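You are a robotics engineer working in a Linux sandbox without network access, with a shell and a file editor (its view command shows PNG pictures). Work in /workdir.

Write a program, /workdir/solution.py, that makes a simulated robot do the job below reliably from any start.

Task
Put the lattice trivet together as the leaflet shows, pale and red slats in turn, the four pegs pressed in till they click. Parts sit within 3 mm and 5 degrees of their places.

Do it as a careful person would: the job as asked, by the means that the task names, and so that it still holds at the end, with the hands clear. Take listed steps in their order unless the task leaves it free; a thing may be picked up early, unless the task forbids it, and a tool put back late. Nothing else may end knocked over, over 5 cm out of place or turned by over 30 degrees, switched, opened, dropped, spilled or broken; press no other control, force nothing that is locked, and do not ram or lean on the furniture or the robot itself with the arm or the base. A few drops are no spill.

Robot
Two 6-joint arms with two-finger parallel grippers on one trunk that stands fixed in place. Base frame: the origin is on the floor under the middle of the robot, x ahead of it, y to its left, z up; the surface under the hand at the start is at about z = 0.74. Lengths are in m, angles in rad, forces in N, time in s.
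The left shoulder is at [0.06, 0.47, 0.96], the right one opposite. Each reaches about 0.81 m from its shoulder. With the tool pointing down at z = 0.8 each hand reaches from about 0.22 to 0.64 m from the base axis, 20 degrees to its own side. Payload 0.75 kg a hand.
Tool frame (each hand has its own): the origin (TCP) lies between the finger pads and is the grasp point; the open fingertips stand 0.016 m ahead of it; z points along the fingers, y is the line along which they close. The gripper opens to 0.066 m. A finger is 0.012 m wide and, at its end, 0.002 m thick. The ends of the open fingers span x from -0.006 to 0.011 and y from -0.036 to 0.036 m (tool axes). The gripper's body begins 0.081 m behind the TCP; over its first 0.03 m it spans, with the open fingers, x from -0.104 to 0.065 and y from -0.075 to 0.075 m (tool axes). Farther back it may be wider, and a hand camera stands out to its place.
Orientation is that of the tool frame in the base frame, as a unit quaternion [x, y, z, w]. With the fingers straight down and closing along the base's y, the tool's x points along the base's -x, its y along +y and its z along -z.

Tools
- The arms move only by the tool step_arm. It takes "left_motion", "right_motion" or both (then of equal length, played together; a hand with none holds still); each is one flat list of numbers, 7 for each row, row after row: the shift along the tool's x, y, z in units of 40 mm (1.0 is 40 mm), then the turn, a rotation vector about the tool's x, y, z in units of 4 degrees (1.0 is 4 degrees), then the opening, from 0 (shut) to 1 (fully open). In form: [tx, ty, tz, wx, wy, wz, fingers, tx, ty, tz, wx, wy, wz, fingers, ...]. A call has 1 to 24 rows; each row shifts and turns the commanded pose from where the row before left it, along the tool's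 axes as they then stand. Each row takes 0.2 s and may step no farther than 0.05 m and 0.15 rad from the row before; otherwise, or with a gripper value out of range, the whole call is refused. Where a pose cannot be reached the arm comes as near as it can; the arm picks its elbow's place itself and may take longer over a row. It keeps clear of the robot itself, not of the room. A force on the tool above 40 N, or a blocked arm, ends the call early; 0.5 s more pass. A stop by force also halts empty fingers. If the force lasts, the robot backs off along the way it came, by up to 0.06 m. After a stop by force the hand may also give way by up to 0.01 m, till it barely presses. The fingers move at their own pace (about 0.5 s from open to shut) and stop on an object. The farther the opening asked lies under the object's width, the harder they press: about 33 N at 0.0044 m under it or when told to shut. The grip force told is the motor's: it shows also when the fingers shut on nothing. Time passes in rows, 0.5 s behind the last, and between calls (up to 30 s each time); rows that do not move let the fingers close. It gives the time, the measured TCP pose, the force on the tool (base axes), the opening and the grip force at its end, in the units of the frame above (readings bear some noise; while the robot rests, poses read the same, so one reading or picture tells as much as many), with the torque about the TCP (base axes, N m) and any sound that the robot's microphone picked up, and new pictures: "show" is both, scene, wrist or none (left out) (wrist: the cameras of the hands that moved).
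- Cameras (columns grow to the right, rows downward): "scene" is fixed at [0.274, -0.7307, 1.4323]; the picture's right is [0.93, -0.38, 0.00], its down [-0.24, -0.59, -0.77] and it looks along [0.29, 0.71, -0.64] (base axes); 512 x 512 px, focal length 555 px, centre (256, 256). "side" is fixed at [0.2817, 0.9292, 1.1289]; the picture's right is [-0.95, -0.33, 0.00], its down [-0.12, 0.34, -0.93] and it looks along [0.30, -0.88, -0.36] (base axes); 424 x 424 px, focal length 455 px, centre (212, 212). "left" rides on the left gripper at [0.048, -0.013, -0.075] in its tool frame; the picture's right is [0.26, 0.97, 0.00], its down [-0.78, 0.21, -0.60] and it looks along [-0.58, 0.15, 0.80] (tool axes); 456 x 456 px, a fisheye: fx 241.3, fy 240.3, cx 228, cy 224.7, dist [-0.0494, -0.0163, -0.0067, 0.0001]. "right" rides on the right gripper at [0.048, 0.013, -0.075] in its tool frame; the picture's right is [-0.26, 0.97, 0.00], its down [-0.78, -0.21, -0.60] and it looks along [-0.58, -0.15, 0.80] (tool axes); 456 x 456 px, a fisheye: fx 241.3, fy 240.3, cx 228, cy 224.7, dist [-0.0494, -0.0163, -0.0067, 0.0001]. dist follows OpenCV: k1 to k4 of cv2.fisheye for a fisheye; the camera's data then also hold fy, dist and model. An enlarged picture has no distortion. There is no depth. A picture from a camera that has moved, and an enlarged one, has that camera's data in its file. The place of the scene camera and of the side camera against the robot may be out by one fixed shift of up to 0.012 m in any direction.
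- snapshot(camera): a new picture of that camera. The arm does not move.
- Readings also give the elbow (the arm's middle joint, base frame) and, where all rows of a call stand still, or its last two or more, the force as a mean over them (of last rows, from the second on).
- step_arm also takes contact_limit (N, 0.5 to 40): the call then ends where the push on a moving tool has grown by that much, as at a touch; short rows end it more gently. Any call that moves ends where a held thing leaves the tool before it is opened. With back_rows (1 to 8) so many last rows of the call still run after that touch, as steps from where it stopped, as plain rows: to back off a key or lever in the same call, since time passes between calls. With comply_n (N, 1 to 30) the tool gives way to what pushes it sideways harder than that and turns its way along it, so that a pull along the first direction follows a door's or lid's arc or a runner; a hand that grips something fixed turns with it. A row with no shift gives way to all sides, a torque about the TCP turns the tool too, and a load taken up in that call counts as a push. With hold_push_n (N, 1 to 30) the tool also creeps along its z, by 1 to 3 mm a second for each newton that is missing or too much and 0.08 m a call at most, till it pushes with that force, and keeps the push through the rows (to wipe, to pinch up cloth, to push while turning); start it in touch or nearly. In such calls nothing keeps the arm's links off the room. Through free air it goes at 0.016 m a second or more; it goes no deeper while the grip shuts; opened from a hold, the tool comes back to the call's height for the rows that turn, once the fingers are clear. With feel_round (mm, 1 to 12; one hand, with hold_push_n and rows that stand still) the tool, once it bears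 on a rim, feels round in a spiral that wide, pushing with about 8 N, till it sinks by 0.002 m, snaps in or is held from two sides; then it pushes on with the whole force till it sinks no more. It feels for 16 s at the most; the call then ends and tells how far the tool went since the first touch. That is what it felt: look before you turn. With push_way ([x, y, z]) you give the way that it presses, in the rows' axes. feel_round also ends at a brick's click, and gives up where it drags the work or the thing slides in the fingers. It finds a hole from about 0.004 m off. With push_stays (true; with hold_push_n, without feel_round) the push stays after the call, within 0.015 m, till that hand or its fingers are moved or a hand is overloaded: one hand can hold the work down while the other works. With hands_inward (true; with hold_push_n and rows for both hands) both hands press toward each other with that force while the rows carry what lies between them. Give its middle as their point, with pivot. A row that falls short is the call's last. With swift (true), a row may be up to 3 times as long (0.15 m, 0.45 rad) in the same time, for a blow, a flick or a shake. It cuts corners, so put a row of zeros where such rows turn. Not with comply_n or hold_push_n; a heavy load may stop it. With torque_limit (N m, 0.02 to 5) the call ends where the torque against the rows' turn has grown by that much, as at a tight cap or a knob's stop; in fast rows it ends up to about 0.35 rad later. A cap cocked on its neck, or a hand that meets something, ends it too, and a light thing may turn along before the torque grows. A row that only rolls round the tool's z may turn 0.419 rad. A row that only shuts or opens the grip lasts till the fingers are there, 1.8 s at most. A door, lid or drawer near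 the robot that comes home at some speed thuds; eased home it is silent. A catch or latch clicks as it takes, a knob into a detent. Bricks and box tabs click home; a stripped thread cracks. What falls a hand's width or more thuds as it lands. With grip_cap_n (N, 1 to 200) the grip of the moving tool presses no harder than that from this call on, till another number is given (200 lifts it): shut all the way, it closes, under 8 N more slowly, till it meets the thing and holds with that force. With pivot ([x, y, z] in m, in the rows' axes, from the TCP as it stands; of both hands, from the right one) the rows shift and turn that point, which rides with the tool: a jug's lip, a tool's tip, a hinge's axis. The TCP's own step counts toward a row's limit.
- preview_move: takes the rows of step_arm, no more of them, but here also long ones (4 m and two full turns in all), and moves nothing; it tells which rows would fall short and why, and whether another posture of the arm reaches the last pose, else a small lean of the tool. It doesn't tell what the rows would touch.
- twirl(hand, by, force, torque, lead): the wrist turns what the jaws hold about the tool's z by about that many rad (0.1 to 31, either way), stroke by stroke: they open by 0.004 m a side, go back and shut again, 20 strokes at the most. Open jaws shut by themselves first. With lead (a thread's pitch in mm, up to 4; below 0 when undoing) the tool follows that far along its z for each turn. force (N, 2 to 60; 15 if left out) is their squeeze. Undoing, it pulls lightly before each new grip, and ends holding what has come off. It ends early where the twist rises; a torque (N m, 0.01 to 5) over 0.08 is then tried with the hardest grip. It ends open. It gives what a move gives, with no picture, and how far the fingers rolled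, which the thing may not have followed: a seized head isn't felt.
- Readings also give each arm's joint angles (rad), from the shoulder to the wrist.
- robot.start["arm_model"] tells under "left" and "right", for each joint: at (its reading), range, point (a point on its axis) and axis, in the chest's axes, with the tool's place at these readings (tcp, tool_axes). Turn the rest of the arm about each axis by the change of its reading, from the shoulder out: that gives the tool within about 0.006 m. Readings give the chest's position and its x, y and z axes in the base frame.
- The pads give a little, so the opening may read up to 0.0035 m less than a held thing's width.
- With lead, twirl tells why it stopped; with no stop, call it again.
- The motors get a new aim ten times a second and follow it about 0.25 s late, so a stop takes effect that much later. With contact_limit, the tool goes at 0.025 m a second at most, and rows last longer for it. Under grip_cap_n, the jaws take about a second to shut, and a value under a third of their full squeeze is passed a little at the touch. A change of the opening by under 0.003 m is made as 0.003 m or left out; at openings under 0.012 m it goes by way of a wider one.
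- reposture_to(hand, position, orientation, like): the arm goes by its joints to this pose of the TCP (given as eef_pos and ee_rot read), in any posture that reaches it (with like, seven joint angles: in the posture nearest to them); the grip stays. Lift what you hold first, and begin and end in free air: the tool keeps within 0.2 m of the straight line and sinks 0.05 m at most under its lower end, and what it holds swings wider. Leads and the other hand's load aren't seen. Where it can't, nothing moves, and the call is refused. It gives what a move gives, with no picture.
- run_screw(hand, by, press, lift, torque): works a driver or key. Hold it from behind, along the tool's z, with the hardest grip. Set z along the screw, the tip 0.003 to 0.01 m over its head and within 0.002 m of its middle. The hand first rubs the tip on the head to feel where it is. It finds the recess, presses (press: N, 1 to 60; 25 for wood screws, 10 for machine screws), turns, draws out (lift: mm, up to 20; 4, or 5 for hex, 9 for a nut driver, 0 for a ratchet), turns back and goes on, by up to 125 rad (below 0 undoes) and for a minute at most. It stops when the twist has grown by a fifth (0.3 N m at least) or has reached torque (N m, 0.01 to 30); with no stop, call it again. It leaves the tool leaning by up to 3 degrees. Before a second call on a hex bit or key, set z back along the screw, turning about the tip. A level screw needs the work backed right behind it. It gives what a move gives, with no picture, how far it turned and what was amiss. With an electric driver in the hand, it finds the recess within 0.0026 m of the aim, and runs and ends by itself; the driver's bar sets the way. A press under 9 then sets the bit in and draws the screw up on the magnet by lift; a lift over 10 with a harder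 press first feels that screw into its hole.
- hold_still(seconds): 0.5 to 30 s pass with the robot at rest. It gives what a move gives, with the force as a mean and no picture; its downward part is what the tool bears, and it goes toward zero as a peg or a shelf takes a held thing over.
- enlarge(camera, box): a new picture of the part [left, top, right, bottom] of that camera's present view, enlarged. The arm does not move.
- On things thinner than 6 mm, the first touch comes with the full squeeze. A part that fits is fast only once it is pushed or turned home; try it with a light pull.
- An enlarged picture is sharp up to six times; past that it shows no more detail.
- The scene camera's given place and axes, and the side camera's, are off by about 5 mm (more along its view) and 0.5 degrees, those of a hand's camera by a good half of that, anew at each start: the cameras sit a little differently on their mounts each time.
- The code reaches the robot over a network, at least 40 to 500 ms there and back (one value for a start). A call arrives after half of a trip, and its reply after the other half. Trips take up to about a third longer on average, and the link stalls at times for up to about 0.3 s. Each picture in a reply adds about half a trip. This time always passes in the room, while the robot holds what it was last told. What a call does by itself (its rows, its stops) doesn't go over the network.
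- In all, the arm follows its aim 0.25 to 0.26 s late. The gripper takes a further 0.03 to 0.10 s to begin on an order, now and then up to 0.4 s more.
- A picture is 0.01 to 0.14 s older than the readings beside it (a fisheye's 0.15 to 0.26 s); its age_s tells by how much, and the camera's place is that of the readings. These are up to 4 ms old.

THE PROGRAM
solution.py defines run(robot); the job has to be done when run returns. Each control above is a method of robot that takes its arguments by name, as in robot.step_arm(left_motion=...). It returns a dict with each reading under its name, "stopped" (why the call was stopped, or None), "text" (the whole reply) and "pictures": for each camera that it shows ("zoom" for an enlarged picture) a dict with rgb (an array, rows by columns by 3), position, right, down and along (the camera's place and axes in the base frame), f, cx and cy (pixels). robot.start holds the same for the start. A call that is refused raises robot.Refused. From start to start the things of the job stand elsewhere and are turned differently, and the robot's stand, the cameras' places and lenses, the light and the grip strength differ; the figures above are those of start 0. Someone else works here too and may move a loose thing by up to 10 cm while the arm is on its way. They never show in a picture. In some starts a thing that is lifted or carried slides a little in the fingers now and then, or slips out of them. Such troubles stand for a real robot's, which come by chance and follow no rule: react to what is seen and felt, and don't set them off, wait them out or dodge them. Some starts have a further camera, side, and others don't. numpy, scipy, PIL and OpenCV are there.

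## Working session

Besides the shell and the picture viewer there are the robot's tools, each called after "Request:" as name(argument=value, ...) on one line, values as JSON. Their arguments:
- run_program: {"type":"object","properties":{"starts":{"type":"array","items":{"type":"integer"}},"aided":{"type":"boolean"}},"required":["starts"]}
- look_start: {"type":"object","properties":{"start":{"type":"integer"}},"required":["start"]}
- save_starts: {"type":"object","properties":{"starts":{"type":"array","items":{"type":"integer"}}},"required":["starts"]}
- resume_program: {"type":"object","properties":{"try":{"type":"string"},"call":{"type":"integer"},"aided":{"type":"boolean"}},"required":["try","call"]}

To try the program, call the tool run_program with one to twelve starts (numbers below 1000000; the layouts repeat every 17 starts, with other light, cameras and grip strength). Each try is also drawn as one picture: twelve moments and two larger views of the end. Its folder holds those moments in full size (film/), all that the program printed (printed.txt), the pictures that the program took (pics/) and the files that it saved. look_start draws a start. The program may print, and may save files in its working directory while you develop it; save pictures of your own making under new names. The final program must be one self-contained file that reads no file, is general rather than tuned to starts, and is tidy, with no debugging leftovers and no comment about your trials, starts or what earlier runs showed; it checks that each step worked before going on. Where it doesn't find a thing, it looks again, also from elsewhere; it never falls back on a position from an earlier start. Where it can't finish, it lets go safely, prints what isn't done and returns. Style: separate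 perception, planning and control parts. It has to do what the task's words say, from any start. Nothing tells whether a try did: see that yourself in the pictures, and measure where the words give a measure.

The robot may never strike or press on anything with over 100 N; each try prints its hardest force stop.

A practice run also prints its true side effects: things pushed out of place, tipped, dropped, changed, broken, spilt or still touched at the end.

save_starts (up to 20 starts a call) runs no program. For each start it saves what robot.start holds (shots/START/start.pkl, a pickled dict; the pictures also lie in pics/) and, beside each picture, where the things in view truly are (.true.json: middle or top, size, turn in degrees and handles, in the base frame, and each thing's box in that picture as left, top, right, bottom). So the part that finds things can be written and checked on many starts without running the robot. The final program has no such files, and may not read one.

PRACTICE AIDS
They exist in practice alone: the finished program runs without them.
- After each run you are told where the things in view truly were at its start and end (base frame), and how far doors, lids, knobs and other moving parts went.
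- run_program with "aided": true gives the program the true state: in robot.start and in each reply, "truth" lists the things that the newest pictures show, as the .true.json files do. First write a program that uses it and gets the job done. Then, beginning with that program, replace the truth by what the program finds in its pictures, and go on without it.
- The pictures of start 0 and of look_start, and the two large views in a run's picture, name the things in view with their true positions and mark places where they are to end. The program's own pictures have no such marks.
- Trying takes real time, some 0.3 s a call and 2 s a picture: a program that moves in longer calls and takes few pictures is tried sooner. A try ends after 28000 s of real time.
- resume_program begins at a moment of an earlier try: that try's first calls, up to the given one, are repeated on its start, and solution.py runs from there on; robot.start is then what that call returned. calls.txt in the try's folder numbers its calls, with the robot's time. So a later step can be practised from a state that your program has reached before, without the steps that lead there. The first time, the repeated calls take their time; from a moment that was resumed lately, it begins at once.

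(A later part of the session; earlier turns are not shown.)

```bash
        home = np.angle(as_complex(arm.kinematics.shoulder - points.mean(0)))
        bearings = home + np.array([-1, 1]) * self.random.uniform(0.7, 1.3)
        return [picture for bearing in bearings for picture in self.view(arm, points, distance, view_side(bearing, 0.55))]

    def locate_frame(self):
        """Looks for the frame where it was, and then all over the table."""
        scene = self.scene
        spots = [[x, y, TABLE] for y in (0, 0.2, -0.2, 0.4, -0.4) for x in (0.5, 0.36)]
        for spot in np.array(([scene.frame.position] * 2 if scene.frame else []) + spots):
            side = view_side(self.random.uniform(0, 2 * np.pi), 0.2)
            for picture in self.view(self.nearest_first(spot)[0], square(spot, 0.17), 0.3, side):
                frame = find_frame(picture, yaw_of(scene.frame.pose) if scene.frame else 0, scene.fitted)
                note('locate', frame and (frame.position * 1000, yaw_of(frame.pose) / DEG, frame.match), picture=picture, things=[frame] if frame else [])
                if frame:
                    scene.frame = Thing(FRAME, frame.pose)
                    return
        raise Trouble("the frame is not in sight")

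    def calibrate(self, views):
        """Looks at the empty frame from many sides, till both arms' kinematics agree about it."""
        scene = self.scene
        for _ in range(4):
            pictures = {arm: [] for arm in self.arms}
            for arm, distance in itertools.product(self.arms, np.resize([0.25, 0.17, 0.2, 0.28], views)):
                side = view_side(2.4 * len(self.sightings) + self.random.uniform(-0.3, 0.3), 0.5)
                for picture in self.view(arm, apply(scene.frame.pose, FRAME.edges[::12, :3]), distance, side):
                    pictures[arm].append(picture)
                    frame = find_frame(picture, yaw_of(scene.frame.pose), ())
                    if frame:
                        scene.frame.pose = frame.pose
                        self.sightings.append(Sighting(picture, frame, self.stay))
            for arm in self.arms:
                if arm.table_colour is None and len(pictures[arm]) > 2:
                    arm.mount = locate_camera(arm, pictures[arm])
            if self.sightings:
                scene.frame.pose, trust = calibrate(self.arms, self.sightings)
                self.stay = self.sightings[-1].stay
                note('calibrated', (trust * 10).astype(int), [s.stay for s in self.sightings], scene.frame.position * 1000, yaw_of(scene.frame.pose) / DEG)
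                if min(trust @ [seen.arm is arm for seen in self.sightings] for arm in self.arms) > 3.3:
                    for arm in self.arms:
                        if arm.table_colour is None:
                            arm.table_colour = table_colour(pictures[arm], scene.frame)
                    return
            self.locate_frame()
        raise Trouble("the hand cameras do not agree about the frame")

    def overview(self, spread):
        """Pictures of the whole table; spread varies where they are taken from."""
        pictures = []
        for arm in self.arms:
            for x, y in ((0.30, 0.14), (0.46, 0.14), (0.66, 0.16), (0.70, 0.40), (0.56, 0.32), (0.42, 0.42)):
                spot = np.array([x, -arm.kinematics.sign * y, TABLE]) + spread * self.random.uniform(-0.04, 0.04, 3) * [1, 1, 0]
                side = view_side(self.random.uniform(0, 2 * np.pi), 0.3 * spread)
                pictures += self.view(arm, square(spot, 0.12), 0.28 - 0.04 * spread, side)
        return pictures

    def survey(self, shapes=KINDS):
        """Looks over the table for the parts of these shapes that are missing, and at first for the fixtures."""
        scene, first = self.scene, self.scene.table is None
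        pictures = self.overview(0 if first else 1)
        note('survey', pictures=pictures)
        if first:
            scene.table, scene.fixtures = find_fixtures(pictures)
        scene.loose += find_parts(pictures, scene, shapes)
        note('found', [(f.shape.name[:3], *(f.position * 1000).astype(int).tolist(), int(np.arccos(f.pose[2, 2]) / DEG), round(float(merit(f)), 2)) for f in scene.loose])

    def search(self, spot, radius, shape):
        """Looks at a place from two sides, and finds the loose parts of a shape there anew."""
        scene, spot = self.scene, np.r_[spot[:2], TABLE + 0.02]
        reach = radius + shape.size[0] / 2
        pictures = self.two_views(square(spot, 0.7 * reach), min(0.11 + 0.8 * reach, 0.28))
        scene.loose = [part for part in scene.loose if part.shape is not shape or norm(part.position - spot) > 0.6 * radius]
        found = find_parts(pictures, scene, [shape], norm(map_points(spot[2]) - spot) < reach + 0.015)
        for picture in pictures:
            note('search', spot * 1000, radius, [(f.shape.name, (f.position * 1000).round(), int(np.arccos(f.pose[2, 2]) / DEG), round(float(f.score), 2), round(float(f.match), 2)) for f in found], picture=picture, things=found)
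        for part in found:
            part.inspected = radius < 0.07
        scene.loose += found

    def check_load(self, arm):
        """Measures how the part sits in the fingers; gives the picture."""
        picture = arm.picture()
        seen = fit_held(picture, arm.held)
        note('load', seen.match, seen.seen, twist_of(inverse(arm.tool) @ seen.pose @ inverse(arm.load.pose)) * 1000, arm.gap, picture=picture, things=[seen])
        if seen.shape is PEG:
            close_up = arm.close_up(seen.points)
            seen = fit_held_closely(close_up, [arm.held, seen])
            note('closely', seen.match, seen.seen, twist_of(inverse(arm.tool) @ seen.pose @ inverse(arm.load.pose)) * 1000, picture=close_up, things=[seen])
        if seen.match > 0.4:
            arm.load.pose = inverse(arm.tool) @ seen.pose
        return picture

    def check_frame(self, picture):
        """Measures the frame's place anew; tells whether it was near where it had been."""
        scene, arm = self.scene, picture.arm
        seen = track_trivet(picture, scene.frame.pose, scene.fitted, [arm.held] if arm.load else [])
        note('frame', seen.match, seen.seen, twist_of(inverse(scene.frame.pose) @ seen.pose) * 1000, picture=picture, things=[seen])
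        if seen.match > 0.42:
            scene.frame.pose = seen.pose
            return True
        before = scene.frame.pose
        self.locate_frame()
        if norm(twist_of(inverse(before) @ scene.frame.pose) * [0, 0, 0.15, 1, 1, 0]) > 0.02:
            raise Trouble("the frame has been moved")
        return False

    def check_seat(self, step, pictures):
        """Whether the part of a step lies in its place; if not, it no longer counts as fitted."""
        scene, (shape, place) = self.scene, STEPS[step]
        pictures = pictures + self.two_views(apply(scene.frame.pose @ place, shape.points), 0.1 + 0.45 * shape.size[0])[:2]
        del scene.fitted[step]
        seen = fit_seated(pictures, shape, scene.frame.pose @ place, scene.things())
        offsets = seen.points - apply(scene.frame.pose @ place, shape.points)
        for picture in pictures:
            note('seat', step, seen.match, seen.seen, twist_of(inverse(scene.frame.pose @ place) @ seen.pose) * 1000, picture=picture, things=[seen])
        if seen.match > 0.35 and norm(offsets).max() < 0.0045:
            scene.fitted[step] = Thing(shape, inverse(scene.frame.pose) @ seen.pose)
        return step in scene.fitted


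# =============================================================================
# Control: the hands' skills
# =============================================================================

HOVER = 0.045
TOUCH = 14


class Worker(Observer):
    """What the hands can do with the parts; each skill checks its outcome and updates the scene."""

    def close_on(self, arm, tool, span, things):
        """Goes in along the fingers, as far open as there is room for, and grips."""
        plays = [play for play in (0.009, 0.007, 0.005, 0.004)
                 if hand_clearance(tool[None], span + 2 * play, things, floor=-np.inf)[0] > 0.002]
        arm.opening = min((span + 2 * max(plays, default=PICK_PLAY)) / FULL_OPENING, 1)
        arm.line(tool @ shift(-0.030 * Z))
        arm.ease(tool @ shift(-0.018 * Z))
        arm.line(tool, SLOW, contact_limit=TOUCH)
        note('close_on', twist_of(inverse(tool) @ arm.tool) * 1000, self.link.reply['stopped'])
        if norm(arm.tool[:3, 3] - tool[:3, 3]) < 0.005:
            arm.grip(0)
            note('gap', arm.gap)
            if EMPTY_GAP < arm.gap < span + 0.005:
                return
        self.let_go(arm, span)
        raise Trouble("the fingers missed their hold")

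    def let_go(self, arm, width):
        """Opens a little, draws back along the fingers, and opens fully."""
        arm.load = None
        arm.grip(width + 2 * RELEASE_PLAY + 0.002)
        arm.line(arm.tool @ shift(-0.025 * Z))
        arm.opening = 1.0
        arm.line(shift(0.015 * Z) @ arm.tool @ shift(-0.025 * Z), still=2)

    def pick(self, pick):
        arm, part = pick.arm, pick.part
        self.hover(arm, shift(0.015 * Z) @ pick.tool @ shift(-HOVER * Z))
        things = self.scene.things(without=part)
        picture = arm.picture()
        seen = fit_resting(picture, part, things)
        note('pick', part.shape.name, seen.score, seen.match, seen.seen, twist_of(inverse(part.pose) @ seen.pose) * 1000, picture=picture, things=[seen])
        if merit(seen) < 0.25:
            raise Trouble(f"the {part.shape.name} is not where it was")
        part.pose = seen.pose
        self.close_on(arm, pick.tool, pick.span, things)
        self.scene.loose.remove(part)
        arm.load = pick.load
        arm.line(shift(0.05 * Z) @ arm.tool)
        self.check_load(arm)

    def set_down(self, arm):
        """Lays the load on a free spot; gives that spot."""
        tool = plan_set_down(arm, self.scene)
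        self.hover(arm, shift(0.04 * Z) @ tool)
        arm.line(shift(0.012 * Z) @ tool)
        arm.line(tool, SLOW, contact_limit=8)
        self.scene.loose.append(arm.held)
        self.let_go(arm, arm.gap)
        return self.scene.loose[-1].position

    def hand_over(self, giver, steps):
        """Passes the load to the other hand, and gives that hand's arm."""
        taker, shape = self.other(giver), giver.load.shape
        onward = fitting_costs(self.arms, self.scene, steps)
        cost, give, take, width = plan_handover(giver, taker, giver.load, giver.gap, self.scene, onward)
        note('handover', cost, width)
        if give is None:
            raise Trouble(f"no way to hand the {shape.name} over")
        self.hover(giver, give)
        self.check_load(giver)
        self.travel(taker, taker.kinematics.joints(giver.held.pose @ take @ shift(-0.06 * Z)))
        taker.reposture(taker.command - taker.trim)
        picture, hand = taker.picture(), Thing(hand_for(giver.gap), giver.tool)
        seen = fit_edges([picture], giver.held, 12, (0.02,) * 3 + (0.003,) * 3, [hand])
        note('offer', seen.score, seen.match, seen.seen, twist_of(inverse(giver.held.pose) @ seen.pose) * 1000, picture=picture, things=[seen])
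        self.close_on(taker, (seen if seen.match > 0.4 else giver.held).pose @ take, width, [hand])
        taker.load = Thing(shape, inverse(take))
        self.let_go(giver, giver.gap)
        self.rest(giver)
        self.check_load(taker)
        return taker

    def enter(self, arm, stages):
        """Works the load down through these stages; tells whether the hand got to the last."""
        arm.ease(shift(0.007 * Z) @ stages[0][0])
        arm.ease(stages[0][0])
        note('entry', twist_of(inverse(stages[0][0]) @ arm.tool) * 1000, arm.force)
        for stage in stages:
            options = {"contact_limit": 8} if stage is stages[-1] else {}
            arm.follow(arm.kinematics.joints(stage), SLOW, **options)
            note('stage', (arm.tool - stage[-1])[:3, 3] * 1000, arm.force)
            if arm.tool[2, 3] - stage[-1, 2, 3] > (0.003 if arm.load.shape is PEG else 0.0045):
                return False
        return True

    def hole_offset(self, arm, step):
        """How far the end bar's hole lies from where the peg of a step belongs."""
        scene, hole = self.scene, self.scene.frame.pose @ STEPS[step][1] @ shift(-PEG.HEAD / 2 * Z)
        bar = min((part for part in scene.parts() if part.shape is END_BAR), key=lambda bar: norm(bar.position - hole[:3, 3]))
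        picture = arm.close_up(square(hole[:3, 3], 0.022))
        seen = fit_edges([picture], bar, 8, (1e-4, 1e-4, 0.01, 0.003, 0.003, 1e-4), [arm.held], by_material=False)
        offset = min(apply(seen.pose, np.outer([-HOLE_Y, HOLE_Y], X)) - hole[:3, 3], key=norm) * [1, 1, 0]
        note('hole', seen.match, offset * 1000, picture=picture, things=[seen])
        return offset * (seen.match > 0.4 and norm(offset) < 0.006)

    def fit(self, arm, steps):
        """Sets the load into the place of one of these steps, and gives that step."""
        scene, shape = self.scene, arm.load.shape
        for attempt in range(5):
            cost, step, place = plan_fitting(arm, scene, steps)
            note('fit', shape.name, step, cost, arm.side, np.arccos(-(place @ inverse(arm.load.pose))[2, 2].clip(-1, 1)) / DEG)
            if not np.isfinite(cost):
                break
            place, upright = inverse(scene.frame.pose) @ place, inverse(scene.frame.pose) @ release_place(scene, step)
            aside = -0.04 * np.sign(place[0, 3]) * X * (shape is END_BAR)
            self.hover(arm, scene.frame.pose @ shift(HOVER * Z + aside) @ place @ inverse(arm.load.pose))
            if not self.check_frame(self.check_load(arm)):
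                continue
            place = nearest_alike(shape, upright, place @ inverse(arm.load.pose), inverse(scene.frame.pose) @ arm.tool, arm.load.pose) if False else place
            stages = plan_entry(arm, scene.frame.pose @ place, scene.frame.pose @ upright, 1 + 0.4 * attempt)
            if shape is PEG:
                stages[0] = shift(self.hole_offset(arm, step)) @ stages[0]
            if shape is END_BAR:
                arm.line(shift(0.02 * Z) @ stages[0][0])
            down = self.enter(arm, stages)
            if down and shape is not PEG:
                self.check_load(arm)
                misfit = (arm.held.points - apply(scene.frame.pose @ place, shape.points))[:, 2]
                note('down', down, misfit.min() * 1000, misfit.max() * 1000)
                down = misfit.max() < 0.007
            if down:
                self.release(arm)
                scene.fitted[step] = Thing(*STEPS[step])
                return step
            arm.line(shift(0.03 * Z) @ arm.tool)
        raise Trouble(f"the {shape.name} does not go into its place")

    def release(self, arm):
        """Lets go of a fitted part; a runner, which went in tilted, is helped to drop."""
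        width = arm.gap
        if arm.load.shape is RUNNER:
            arm.load = None
            arm.grip(0.016)
            arm.follow(arm.kinematics.joints(arm.tool @ shift(np.outer([4, -4, 0], Y) * MM)), SLOW)
        self.let_go(arm, width)

    def press(self, step):
        """Pushes a peg down with the shut fingertips; tells whether it clicked."""
        arm, press = plan_press(self.arms, self.scene, step)
        self.hover(arm, self.scene.frame.pose @ shift(0.055 * Z) @ press)
        if not self.check_frame(arm.picture()):
            return False
        tool, arm.opening = self.scene.frame.pose @ press, 0.0
        note('press', arm.side, np.arccos(-tool[2, 2].clip(-1, 1)) / DEG)
        arm.line(shift(0.028 * Z) @ tool, still=3)
        arm.ease(shift(0.017 * Z) @ tool)
        arm.line(tool, SLOW, contact_limit=6)
        note('touch', (arm.tool - tool)[:3, 3] * 1000, arm.force)
        for force in range(6, 36, 3):
            done = arm.bear_down(tool, force)
            note('push', force, twist_of(inverse(tool) @ arm.tool)[:3] * 1000, (arm.tool - tool)[:3, 3] * 1000, arm.force)
            if not done or arm.force[2] > 29:
                break
        home = arm.tool[2, 3] - tool[2, 3] < 0.003
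        arm.trim = np.zeros(6)
        arm.line(shift(0.03 * Z) @ tool)
        arm.opening = 1.0
        arm.line(shift(0.055 * Z) @ tool, still=2)
        return home

    def drag(self, arm, tools):
        """Grips the frame's wall at the first of these poses and pulls it through the others."""
        scene, before = self.scene, self.scene.frame.pose
        self.hover(arm, shift(0.015 * Z) @ tools[0] @ shift(-HOVER * Z))
        if not self.check_frame(arm.picture()):
            return
        tools = scene.frame.pose @ inverse(before) @ tools
        self.close_on(arm, tools[0], 0.010, scene.things(without=scene.frame))
        grasp = inverse(scene.frame.pose) @ arm.tool
        arm.follow(arm.kinematics.joints(tools[1:]), pace=0.012)
        note('drag', twist_of(inverse(tools[-1]) @ arm.tool) * 1000, arm.force, self.link.reply['stopped'])
        scene.frame.pose = arm.tool @ inverse(grasp)
        self.stay += 1
        self.let_go(arm, 0.016)
        self.locate_frame()


'''.replace("""            place = nearest_alike(shape, upright, place @ inverse(arm.load.pose), inverse(scene.frame.pose) @ arm.tool, arm.load.pose) if False else place\n""",""))
open('src/p7_job.py','w').write('''# =============================================================================
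# The job
# =============================================================================

class Job:
    """Works through the leaflet, and sorts out what goes wrong on the way."""

    def __init__(self, robot):
        self.worker = Worker(robot)
        self.scene, self.arms = self.worker.scene, self.worker.arms
        self.pressed, self.failed_picks, self.doubt = set(), [], None

    def open_steps(self, steps=range(len(STEPS))):
        return [step for step in steps
                if step not in self.scene.fitted or (STEPS[step][0] is PEG and step not in self.pressed)]

    def get_ready(self):
        for arm in self.arms:
            arm.reposture(rest_posture(arm))
        self.worker.locate_frame()
        self.worker.calibrate(views=5)
        self.worker.survey()
        for _ in range(2):
            if any(map(self.scene.missing, KINDS)):
                self.worker.survey()

    def bring_frame_near(self):
        """Drags the frame to where the arms can do the open steps best."""
        scene, stay = self.scene, self.worker.stay
        for _ in range(5):
            room = room_map(scene.table, scene.fixtures + scene.loose)
            plans = plan_drags(self.arms, scene.frame.pose, [STEPS[step] for step in self.open_steps()], room)
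            strokes = (plan_stroke(self.arms, strokes[0], scene) if strokes else () for _, strokes in plans)
            stroke = next(stroke for stroke in strokes if stroke is not None)
            note('drags', plans[0][0], len(plans[0][1]), bool(stroke))
            if not stroke:
                break
            self.worker.drag(*stroke)
        if self.worker.stay > stay and not scene.fitted:
            self.worker.calibrate(views=3)

    def choose_pick(self, steps):
        """The best pick for these steps, of a part that is known well enough."""
        scene, shape = self.scene, STEPS[steps[0]][0]
        for _ in range(8):
            if not any(part.shape is shape for part in scene.loose):
                self.worker.survey([shape])
            pick = plan_pick(self.arms, scene, steps, self.failed_picks)
            if shape is not PEG or pick.part.inspected:
                return pick
            self.worker.search(pick.part.position, 0.045, shape)
        raise Trouble(f"no {shape.name} can be made out")

    def fit_one(self, steps):
        """Takes a part to the place of one of these steps."""
        worker, pick = self.worker, self.choose_pick(steps)
        arm, self.doubt = pick.arm, pick.part.position
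        note('PICK', pick.part.shape.name, arm.side, pick.part.position * 1000, pick.cost, pick.width, pick.span, np.arccos(-pick.tool[2, 2].clip(-1, 1)) / DEG)
        self.failed_picks.append(pick.tool)
        worker.pick(pick)
        for _ in range(3):
            if not np.isfinite(plan_fitting(arm, self.scene, steps)[0]):
                arm = worker.hand_over(arm, steps)
        step = worker.fit(arm, steps)
        self.failed_picks.pop()
        self.doubt = (self.scene.frame.pose @ STEPS[step][1])[:3, 3]
        if STEPS[step][0] is not PEG and not worker.check_seat(step, []):
            raise Trouble(f"the {STEPS[step][0].name} does not lie in its place")
        self.doubt = None

    def press_home(self, step):
        if self.worker.press(step) and self.worker.check_seat(step, []):
            self.pressed.add(step)

    def free_hands(self):
        """Sets down what the hands hold; notes where a part may lie that is no longer known."""
        for arm in self.arms:
            if arm.load and arm.gap < EMPTY_GAP:
                self.doubt, arm.load = arm.held.position, None
            if arm.load:
                self.doubt = self.worker.set_down(arm)
            if arm.opening < 1:
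                self.worker.let_go(arm, arm.gap)

    def recover(self, shape):
        """Gets the hands free and the scene right again after a trouble."""
        self.free_hands()
        if self.doubt is not None:
            spot, self.doubt = self.doubt, None
            self.worker.search(spot, 0.05, shape)
            if self.scene.missing(shape):
                self.worker.search(spot, 0.14, shape)

    def complete(self, group):
        """Does a group of like steps."""
        shape, troubled = STEPS[group[0]][0], group[0] == 0
        for _ in range(6 * len(group)):
            steps = self.open_steps(group)
            if not steps:
                return
            try:
                if troubled:
                    self.recover(shape)
                    self.bring_frame_near()
                troubled = False
                checkpoint(self, steps)
                standing = [step for step in steps if step in self.scene.fitted]
                if standing:
                    self.press_home(standing[0])
                else:
                    self.fit_one(steps)
            except Trouble as trouble:
                note('TROUBLE', trouble)
                print(f"Trying again: {trouble}.")
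                troubled = True
        if self.open_steps(group):
            raise Trouble(f"too many tries with the {shape.name}s")

    def finish(self):
        self.free_hands()
        for arm in self.arms:
            self.worker.rest(arm)


def run(robot):
    job = Job(robot)
    try:
        job.get_ready()
        for group in GROUPS:
            job.complete(group)
    except Trouble as trouble:
        print(f"Stopped: {trouble}.")
    try:
        job.finish()
    except Trouble as trouble:
        print(f"The arms could not be put to rest: {trouble}.")
    left = [STEPS[step][0].name for step in job.open_steps()]
    print("Not done: " + ", ".join(left) + "." if left else "The trivet is put together.")
''')
sub('src/p1_model.py',('''@functools.lru_cache(None)
def assembly''','''GROUPS = [[0, 1, 2], [3, 4, 5], [6, 7], [8, 9], [10, 11, 12, 13]]
KINDS = (RUNNER, RED_SLAT, END_BAR, PALE_SLAT, PEG)


@functools.lru_cache(None)
def assembly'''),("for y in (-HOLE_Y, HOLE_Y)]\n)\n\n\n","for y in (-HOLE_Y, HOLE_Y)]\n)\n"),
('''        self.fixtures, self.loose, self.fitted = [], [], {}
''','''        self.loose, self.fitted = [], {}
        self.fixtures = [Thing(block("unexplored", 0.3, 0.7, 0.28), shift([0.84, 0, TABLE]))]
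'''))
sub('src/p2x_find.py',("def find_parts(pictures, scene, wanted, region=True):\n    \"\"\"Loose parts that the scene doesn't hold yet; wanted tells how many of each shape at most.\"\"\"","def find_parts(pictures, scene, shapes, region=True):\n    \"\"\"The parts of these shapes that are missing from the scene, as far as they show in a region of the map.\"\"\""),
("    for shape, count in wanted.items():\n","    for shape in shapes:\n        count = scene.missing(shape)\n"))
sub('src/p2_picture.py',(("def fit_resting(","HELD_SPREAD ="),'''def fit_resting(picture, guess, around):
    """Fits a thing that is taken to rest as the guess does."""
    tilt = 0.04 if guess.shape is PEG else 0.01
    return fit_edges([picture], guess, 20, (tilt, tilt, 0.15, 0.015, 0.015, 0.0015), around)


def fit_seated(pictures, shape, place, around):
    """Fits a part that should lie in a place, but may stand proud of it at either end."""
    pitch = 0.009 / shape.size[0] * (shape is not PEG)
    starts = [place @ shift(rise * Z) @ spin(Y, way * pitch) for rise, way in ((0, 0), (0.0045, 1), (0.0045, -1), (0.009, 0))]
    fits = [fit_edges(pictures, Thing(shape, start), 4, (0.02,) * 3 + (0.003,) * 3, around, by_material=False)
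            for start in starts]
    return max(fits, key=lambda fit: fit.match + 0.05 * (fit is fits[0]))


'''))
open('dev/harness.py','w').write('''import pickle,sys,time,os,traceback,io
np.set_printoptions(precision=1,suppress=True,linewidth=250)
TEXTS=open('texts.txt','a'); NOTES=open('notes.txt','a'); COUNT=[0]; SHOTS=[0]; CLOCK=[0]
def draw(p,things,scale=1,around=()):
    im=cv2.resize(p.rgb,None,fx=scale,fy=scale,interpolation=cv2.INTER_CUBIC).copy()
    for t in things:
        e=EdgeSamples(p,t.shape,t.pose,around)
        for (u,v),pol in zip(e.pixels*scale,e.polarity): im[max(0,int(v-.5)):int(v+1.5),max(0,int(u-.5)):int(u+1.5)]=(0,160,255) if pol else (0,255,0)
    return im
def pack(p): return dict(side=p.arm.side,joints=p.joints,data=dict(p.data,rgb=cv2.imencode('.png',p.rgb)[1]),kin=p.arm.kinematics.__dict__,mount=p.arm.mount,gap=p.arm.gap,colour=p.arm.table_colour)
def note(*a,picture=None,things=(),pictures=()):
    tag=''
    for p in ([picture] if picture is not None else pictures):
        SHOTS[0]+=1; tag=f'[n{SHOTS[0]:03d}]'
        pickle.dump(dict(pack(p),things=[(t.shape.name,t.pose) for t in things],fitted=sorted(JOB[0].scene.fitted)),open(f'n{SHOTS[0]:03d}.pkl','wb'))
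    print(f'#{COUNT[0]}',tag,*[f'{x:.3f}' if isinstance(x,float) else x for x in a],file=NOTES,flush=True)
_call=Link.call
def _counted(self,control,**kw):
    try: r=_call(self,control,**kw)
    finally: COUNT[0]+=1
    CLOCK[0]=r['clock']
    extra=[l for l in r['text'].split('\\n') if not l.startswith(('left','right','chest','clock','taken'))]
    if extra: note('   reply',[l.replace('; the commanded pose now lies on the row\\'s line, as far along as the tool got','').replace('the force on the tool changed by as much as was asked','touch') for l in extra])
    if not COUNT[0]%50: print(list(r),r['text'],file=TEXTS,flush=True)
    return r
Link.call=_counted
SHAPES={s.name:s for s in (FRAME,RUNNER,PALE_SLAT,RED_SLAT,END_BAR,PEG,BOARD,HOLDER,LEAFLET)}
JOB=[None]
class Saver(pickle.Pickler):
    def persistent_id(s,o):
        if isinstance(o,Shape) and SHAPES.get(o.name) is o: return ('shape',o.name)
        if isinstance(o,Link): return ('link',)
        if isinstance(o,type) and globals().get(o.__name__) is o and o.__module__ in(__name__,'<run_path>'): return ('class',o.__name__)
    def reducer_override(s,o):
        if type(o).__name__ in('Job','Worker','Scene','Arm','Thing','Kinematics','Lens','Sighting','Shape'): return object.__new__,(type(o),),o.__dict__
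        return NotImplemented
def checkpoint(job,name):
    with open(f'cp_{COUNT[0]}.pkl','wb') as f: Saver(f).dump((job,COUNT[0],SHOTS[0],{k:v for k,v in job.worker.link.reply.items() if k!='pictures'}))
    note('== checkpoint',name,f'clock {CLOCK[0]:.0f} cpu {time.process_time():.0f}')
def restore(robot,path):
    link=Link(robot)
    class Loader(pickle.Unpickler):
        def persistent_load(s,k): return SHAPES[k[1]] if k[0]=='shape' else link if k[0]=='link' else globals()[k[1]]
    job,COUNT[0],SHOTS[0],reply=Loader(open(path,'rb')).load(); link.reply={**reply,**link.reply}; JOB[0]=job; return job
_init=Job.__init__
def _remember(self,robot): _init(self,robot); JOB[0]=self
Job.__init__=_remember
def resume_from(path):
    def init(self,robot): self.__dict__.update(restore(robot,'/workdir/runs/'+path).__dict__); JOB[0]=self
    Job.__init__=init; Job.get_ready=lambda self:None
''')
sub('dev/lib.py',("def unpack(d): return Picture(FakeArm(d),d['data'])","""def unpack(d):
    if d['data']['rgb'].ndim<3: d['data']['rgb']=cv2.imdecode(d['data']['rgb'],1)
    a=FakeArm(d); a.table_colour=d.get('colour'); return Picture(a,d['data'])
def checkpoint(*a): pass
def load_cp(path):
    R=FakeRobot(); R.start={}; link=Link(R)
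    class Loader(pickle.Unpickler):
        def persistent_load(s,k): return SHAPES[k[1]] if k[0]=='shape' else link if k[0]=='link' else globals()[k[1]]
    job,_,_,link.reply=Loader(open('/workdir/runs/'+path,'rb')).load(); return job"""),
("[Thing(SHAPES[k],w) for k,w in d['things'] if k in SHAPES]","[Thing(SHAPES.get(k) or assembly(tuple(d.get('fitted',()))),w) for k,w in d['things']]"))
open('dev/nn.py','w').write('''from lib import *
run=sys.argv[1]; ims=[]; ns=[int(n) for n in sys.argv[2:] if n.isdigit()]
for n in ns:
    p,T=noted(run,n); im=draw(p,[] if 'raw' in sys.argv else T,2); im=im[100:800,100:800].copy() if 'crop' in sys.argv else im; cv2.putText(im,str(n),(10,50),0,1.6,(255,255,255),3); ims.append(im)
mont(ims,4 if len(ims) in(4,7,8) or len(ims)>9 else min(3,len(ims)),scale=.5 if len(ims)>2 else .8)
''')
E
python3 build.py dev/harness.py; python3 -m pyflakes solution.py 2>/dev/null | head; python3 -c "
import runpy,os; os.chdir('/tmp'); g=runpy.run_path('/workdir/solution.py'); print('ok')"; cd dev; sed -i 's/plan_pick(arms,sc,g)/plan_pick(arms,sc,g,[])/' t4.py; sed -i 's/find_parts(P,sc,WANT)/find_parts(P,sc,KINDS)/' d5.py; python3 - <<'E'
from d1 import *
VERBOSE[0]=False
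for s in (0,3,7):
    D,places,P=survey(s,('frame',)); ref=places[max(places)]; o=[]
    for p in P[:10]:
        f=find_frame(p,yaw_of(ref),()); o.append(f and int(norm(f.position-ref[:3,3])*1000))
    print(s,o)
for n,st in((80,range(10)),(82,range(10))):
    p,T=noted('031_start1',n); f=find_frame(p,0,st); print(f and (f.position,f.match,f.seen))
E
```

```text
ok
0 [0, 0, 0, 0, 0, 0, 0, 0, 1, 0]
3 [46, 0, 0, 0, 0, 1, 0, 0, 0, 0]
7 [0, 0, 0, 0, 0, 0, 0, 0, 0, 0]
None
None
```

Request:
run_program(starts=[12])

```text
start 12: the program ran to its end; ended at 1196 s after 507 calls; force stops 0; side effects: none; picture: runs/034_start12/film.png
truly, at the start (base frame, m): trivet frame middle [0.458, -0.063, 0.752], turned -88.0 degrees; long dark runner middle [0.535, 0.151, 0.76], turned 0.0 degrees; long dark runner middle [0.535, 0.195, 0.76], turned 0.0 degrees; long dark runner middle [0.535, 0.239, 0.76], turned 0.0 degrees; pale slat middle [0.406, -0.364, 0.763], turned -87.0 degrees; red slat middle [0.544, -0.357, 0.763], turned -87.0 degrees; pale slat middle [0.452, -0.361, 0.763], turned -87.0 degrees; red slat middle [0.59, -0.354, 0.763], turned -87.0 degrees; pale slat middle [0.498, -0.359, 0.763], turned -87.0 degrees; end bar middle [0.55, 0.289, 0.756], turned -90.0 degrees; end bar middle [0.635, -0.265, 0.756], turned -173.0 degrees; brass peg middle [0.362, 0.348, 0.747], turned 158.0 degrees; brass peg middle [0.701, 0.307, 0.757], turned -113.0 degrees; brass peg middle [0.657, 0.386, 0.747], turned -93.0 degrees; brass peg middle [0.549, 0.395, 0.747], turned -30.0 degrees; runner board middle [0.55, 0.247, 0.759], turned -90.0 degrees
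truly, at the end (base frame, m): trivet frame middle [0.298, -0.057, 0.752], turned -79.0 degrees; long dark runner middle [0.342, -0.048, 0.755], turned -79.0 degrees; long dark runner middle [0.298, -0.057, 0.755], turned -79.0 degrees; long dark runner middle [0.254, -0.065, 0.755], turned -79.0 degrees; pale slat middle [0.282, 0.028, 0.761], turned -169.0 degrees; red slat middle [0.29, -0.014, 0.761], turned -169.0 degrees; pale slat middle [0.314, -0.141, 0.761], turned 11.0 degrees; red slat middle [0.306, -0.099, 0.761], turned 11.0 degrees; pale slat middle [0.298, -0.057, 0.761], turned -169.0 degrees; end bar middle [0.55, 0.289, 0.756], turned -90.0 degrees; end bar middle [0.323, -0.185, 0.771], turned -79.0 degrees; brass peg middle [0.362, 0.348, 0.747], turned 158.0 degrees; brass peg middle [0.701, 0.307, 0.757], turned -114.0 degrees; brass peg middle [0.657, 0.386, 0.747], turned -93.0 degrees; brass peg middle [0.549, 0.395, 0.747], turned -30.0 degrees; slat board middle [0.541, -0.357, 0.745], turned -87.0 degrees
Trying again: the runner does not go into its place.
Trying again: no end bar can be gripped.
Trying again: no end bar can be gripped.
Trying again: no end bar can be gripped.
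Trying again: no end bar can be gripped.
Trying again: no end bar can be gripped.
Trying again: no end bar can be gripped.
Trying again: no end bar can be gripped.
Trying again: no end bar can be gripped.
Trying again: no end bar can be gripped.
Trying again: no end bar can be gripped.
Trying again: no end bar can be gripped.
Stopped: too many tries with the end bars.
Not done: end bar, peg, peg, peg, peg.
```

```bash
cd /workdir/runs/034_start12; cat printed.txt | head -20; wc -l notes.txt; grep -v -E ' (stage|push|entry|gap|close_on) ' notes.txt | cut -c1-200 | head -90
```

```text
Trying again: the runner does not go into its place.
Trying again: no end bar can be gripped.
Trying again: no end bar can be gripped.
Trying again: no end bar can be gripped.
Trying again: no end bar can be gripped.
Trying again: no end bar can be gripped.
Trying again: no end bar can be gripped.
Trying again: no end bar can be gripped.
Trying again: no end bar can be gripped.
Trying again: no end bar can be gripped.
Trying again: no end bar can be gripped.
Trying again: no end bar can be gripped.
Stopped: too many tries with the end bars.
Not done: end bar, peg, peg, peg, peg.
261 notes.txt
#6 [n001] locate (array([464.2, -65.1, 769.4]), np.float64(-89.29414377913096), np.float64(0.7306072823343526))
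#40  calibrated [9 9 9 9 9 9 9 9 9 9] [0, 0, 0, 0, 0, 0, 0, 0, 0, 0] [461.3 -66.  765. ] -88.755
#78 [n013] survey
#78  found [('run', 538, 237, 758, 0, 0.66), ('run', 539, 191, 757, 0, 0.54), ('run', 535, 147, 757, 177, 0.48), ('red', 546, -360, 762, 3, 0.67), ('red', 592, -356, 762, 0, 0.58), ('end', 554, 286, 7
#78  drags 0.754 1 True
#81 [n014] frame 0.829 0.431 [1.1 1.3 0.1 1.  0.4 0.5]
#87  drag [-3.  -4.  10.2 -4.4 16.   1.2] [ 5.3  7.  -6.4] None
#93 [n015] locate None
#96 [n016] locate (array([302.9, -56. , 764.6]), np.float64(-79.42745416759593), np.float64(0.7587730227003461))
#96  drags 0.287 0 False
#118  calibrated [9 9 9 9 9 9 9 9 9 9 9 9 9 9 9 9] [0, 0, 0, 0, 0, 0, 0, 0, 0, 0, 1, 1, 1, 1, 1, 1] [302.2 -54.7 765. ] -79.175
#118  == checkpoint [0, 1, 2] clock 265 cpu 46
#118  PICK runner left [538.5 237.  758.7] 0.055 0.012 0.012 6.198
#122 [n017] pick runner 0.822 0.625 0.692 [ 8.6 10.   2.4  0.4 -0.5  1.8]
#128 [n018] load 0.529 0.424 [-7.7 -2.3 -6.6  1.8 -0.2  0.5] 0.011
#128  fit runner 0 0.000 left 5.884
#131 [n019] load 0.590 0.424 [-9.5 -0.9  1.2  0.2 -0.2 -0.1] 0.011
#131 [n020] frame 0.789 0.259 [ 1.9  1.8  2.1  0.3 -0.3  0.7]
#138 [n021] load 0.696 0.414 [ 5.6 30.4  0.5 -0.6  0.3  0.7] 0.011
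#138  down True -0.784 2.197
#150 [n022] seat 0 0.641 0.612 [-13.3   0.8  -0.2   1.1   0.1  -0.5]
#150 [n023] seat 0 0.641 0.612 [-13.3   0.8  -0.2   1.1   0.1  -0.5]
#150  == checkpoint [1, 2] clock 341 cpu 48
#150  PICK runner left [539.9 191.8 757.7] 0.104 0.012 0.012 5.740
#154 [n024] pick runner 0.887 0.626 0.686 [ 8.6  4.4  0.3 -1.3  0.8  2.9]
#160 [n025] load 0.505 0.414 [-25.   15.8  -4.1   1.6  -0.6   0.3] 0.011
#160  fit runner 1 0.004 left 6.928
#163 [n026] load 0.640 0.419 [-10.6 -19.5   4.1   1.1  -0.1   1.6] 0.011
#163 [n027] frame 0.686 0.315 [ 8.9  1.8  1.6  1.   0.4 -0. ]
#170 [n028] load 0.676 0.414 [16.7 22.   2.2 -0.4  0.5  0.4] 0.011
#170  down True -1.542 1.138
#182 [n029] seat 1 0.654 0.601 [-16.8  -8.7  -3.   -1.   -0.   -2. ]
#182 [n030] seat 1 0.654 0.601 [-16.8  -8.7  -3.   -1.   -0.   -2. ]
#182  == checkpoint [2] clock 415 cpu 49
#182  PICK runner left [535.4 147.4 757.9] 0.362 0.012 0.012 24.625
#186 [n031] pick runner 0.724 0.610 0.500 [-6.   3.3  1.8 -3.2 -1.5 -3. ]
#192 [n032] load 0.371 0.220 [-42.8  28.2  15.    0.6  -1.7  -5.1] 0.011
#192  handover 2.818 0.012
#196 [n033] load 0.622 0.240 [ 4.1  8.8  2.8 -3.9  0.   1.2] 0.011
#199 [n034] offer 0.641 0.577 0.689 [18.1  2.8 -4.7  2.8 -0.6  1.6]
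#208 [n035] load 0.368 0.440 [19.3 52.5  2.6 -1.2  0.7 -4.8] 0.011
#208  fit runner 2 0.005 right 5.829
#212 [n036] load 0.376 0.448 [17.8 13.4  1.5 -0.6  0.4 -0.6] 0.011
#212 [n037] frame 0.661 0.335 [-4.9 -5.  -3.3 -0.2 -0.5 -0.1]
#218     reply ['stopped in row 5 (right hand): touch']
#219  fit runner 2 0.005 right 6.091
#222 [n038] load 0.450 0.461 [ 25.2 -18.6   3.9   0.5   0.5  -0.7] 0.011
#222 [n039] frame 0.681 0.334 [-1.2 -1.   3.7  0.4 -0.1  0.1]
#228     reply ['stopped in row 6 (right hand): touch']
#229  fit runner 2 0.012 right 7.134
#233 [n040] load 0.390 0.491 [ 11.6 -22.2   6.    0.3   0.    0.1] 0.011
#233 [n041] frame 0.661 0.336 [ 2.8  3.8 -6.   0.2 -0.8 -0.1]
#238  fit runner 2 0.009 right 7.058
#242 [n042] load 0.449 0.477 [ 9.   5.  15.2 -0.2  0.1 -0.6] 0.011
#242 [n043] frame 0.668 0.338 [-1.6 -3.7 -3.7  1.3 -0.5  0.3]
#249  fit runner 2 0.007 right 7.104
#252 [n044] load 0.499 0.528 [ 15.6 -21.6   0.9   0.1   0.2   1. ] 0.011
#252 [n045] frame 0.672 0.332 [-1.  -1.1 -1.6  0.2 -0.1 -0.2]
#260     reply ['stopped in row 5 (right hand): touch']
#261  TROUBLE the runner does not go into its place
#266     reply ['stopped in row 8 (right hand): touch']
#275 [n046] search [ 341.1 -479.8  760. ] 0.050 [('runner', array([ 343., -481.,  750.]), 179, 0.92, 0.76)]
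#275 [n047] search [ 341.1 -479.8  760. ] 0.050 [('runner', array([ 343., -481.,  750.]), 179, 0.92, 0.76)]
#275  drags 0.238 0 False
#275  == checkpoint [2] clock 649 cpu 58
#275  PICK runner right [ 342.8 -480.7  750.1] 0.055 0.012 0.012 5.992
#278 [n048] pick runner 0.753 0.815 0.787 [ 15.4 -11.1   0.5   2.9  -0.1  -0.1]
#284 [n049] load 0.647 0.449 [20.8  6.2  2.2 -0.4  0.6 -4.2] 0.011
#284  handover 2.958 0.012
#287 [n050] load 0.680 0.513 [26.2  2.1  5.4 -7.2 -1.1  3.8] 0.011
#290 [n051] offer 0.679 0.628 0.716 [ 15.  -11.9  -4.9  -1.5  -0.5   0.7]
#299 [n052] load 0.673 0.394 [  9.2 -16.4  -1.8  -0.5   0.1   2.6] 0.011
#299  fit runner 2 0.011 left 17.267
#303 [n053] load 0.571 0.369 [-26.4  41.8   2.4  -0.1  -0.6   0.4] 0.011
#303 [n054] frame 0.708 0.317 [ 3.4  9.1 -1.4  1.8 -1.2  0. ]
#311 [n055] load 0.731 0.363 [-1.1 23.6  1.5 -0.5  0.2  1.5] 0.011
#311  down True -2.441 1.246
#323 [n056] seat 2 0.640 0.621 [ 2.8 -1.9  2.6 -1.4  0.5 -0.8]
#323 [n057] seat 2 0.640 0.621 [ 2.8 -1.9  2.6 -1.4  0.5 -0.8]
#323  == checkpoint [3, 4, 5] clock 773 cpu 61
#323  PICK pale slat right [ 409.2 -365.   764.2] 0.122 0.012 0.012 1.254
#327 [n058] pick pale slat 0.937 0.792 0.654 [23.7  0.2  8.4 -0.9  0.5 -1.9]
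#333 [n059] load 0.829 0.403 [ -3.8 -21.8  -3.6   2.3  -0.2   0.9] 0.011
#333  fit pale slat 3 0.001 right 1.814
#337 [n060] load 0.689 0.382 [15.7 78.1  4.6 -1.1  0.3  0.9] 0.011
#337 [n061] frame 0.651 0.429 [-6.4 -4.2 -0.2 -0.5  0.5 -0.1]
#344 [n062] load 0.898 0.382 [-0.  -3.7 -0.3 -0.  -0.1  0.1] 0.011
#344  down True 3.086 3.252
#355 [n063] seat 3 0.638 0.752 [-4.7  7.2  6.8  0.4  0.5 -0.9]
#355 [n064] seat 3 0.638 0.752 [-4.7  7.2  6.8  0.4  0.5 -0.9]
```

```bash
cd /workdir; ls; wc -l src/*.py; ls runs | tail -5; ls dev
```

```text
__pycache__
build.py
dev
lay.py
pics
runs
shots
solution.py
src
start0
   127 src/p0_head.py
   367 src/p1_model.py
   363 src/p2_picture.py
   220 src/p2x_find.py
    83 src/p3_calib.py
   467 src/p4_plan.py
   163 src/p5_arm.py
   354 src/p6_skills.py
   138 src/p7_job.py
  2282 total
030_start1
031_start1
032_start1
033_start1
034_start12
a1.py
a10.py
a2.py
a3.py
a4.py
a5.py
a6.py
a7.py
a8.py
a9.py
b1.py
b2.py
b3.py
b4.py
b5.py
c1.py
c2.py
c3.py
c4.py
c5.py
c6.py
c7.py
c8.py
c9.py
cal10.pkl
cam0.py
d1.py
d10.py
d2.py
d3.py
d4.py
d5.py
d6.py
d7.py
d8.py
d9.py
ed.py
f1.py
fit0.py
fix10.pkl
frames10.pkl
h1.py
h2.py
h3.py
harness.py
kin.py
kin0.py
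lay2.py
lib.py
m1.py
m10.py
m2.py
m3.py
m4.py
m5.py
m6.py
m7.py
m8.py
m9.py
mont.py
nn.py
p1.py
parts10.pkl
poses4.pkl
r1.py
r2.py
r3.py
r4.py
r5.py
r6.py
r7.py
res4.pkl
setup.py
t1.py
t2.py
t3.py
t4.py
t5.py
t6.py
truth.py
v1.py
x0.py
```

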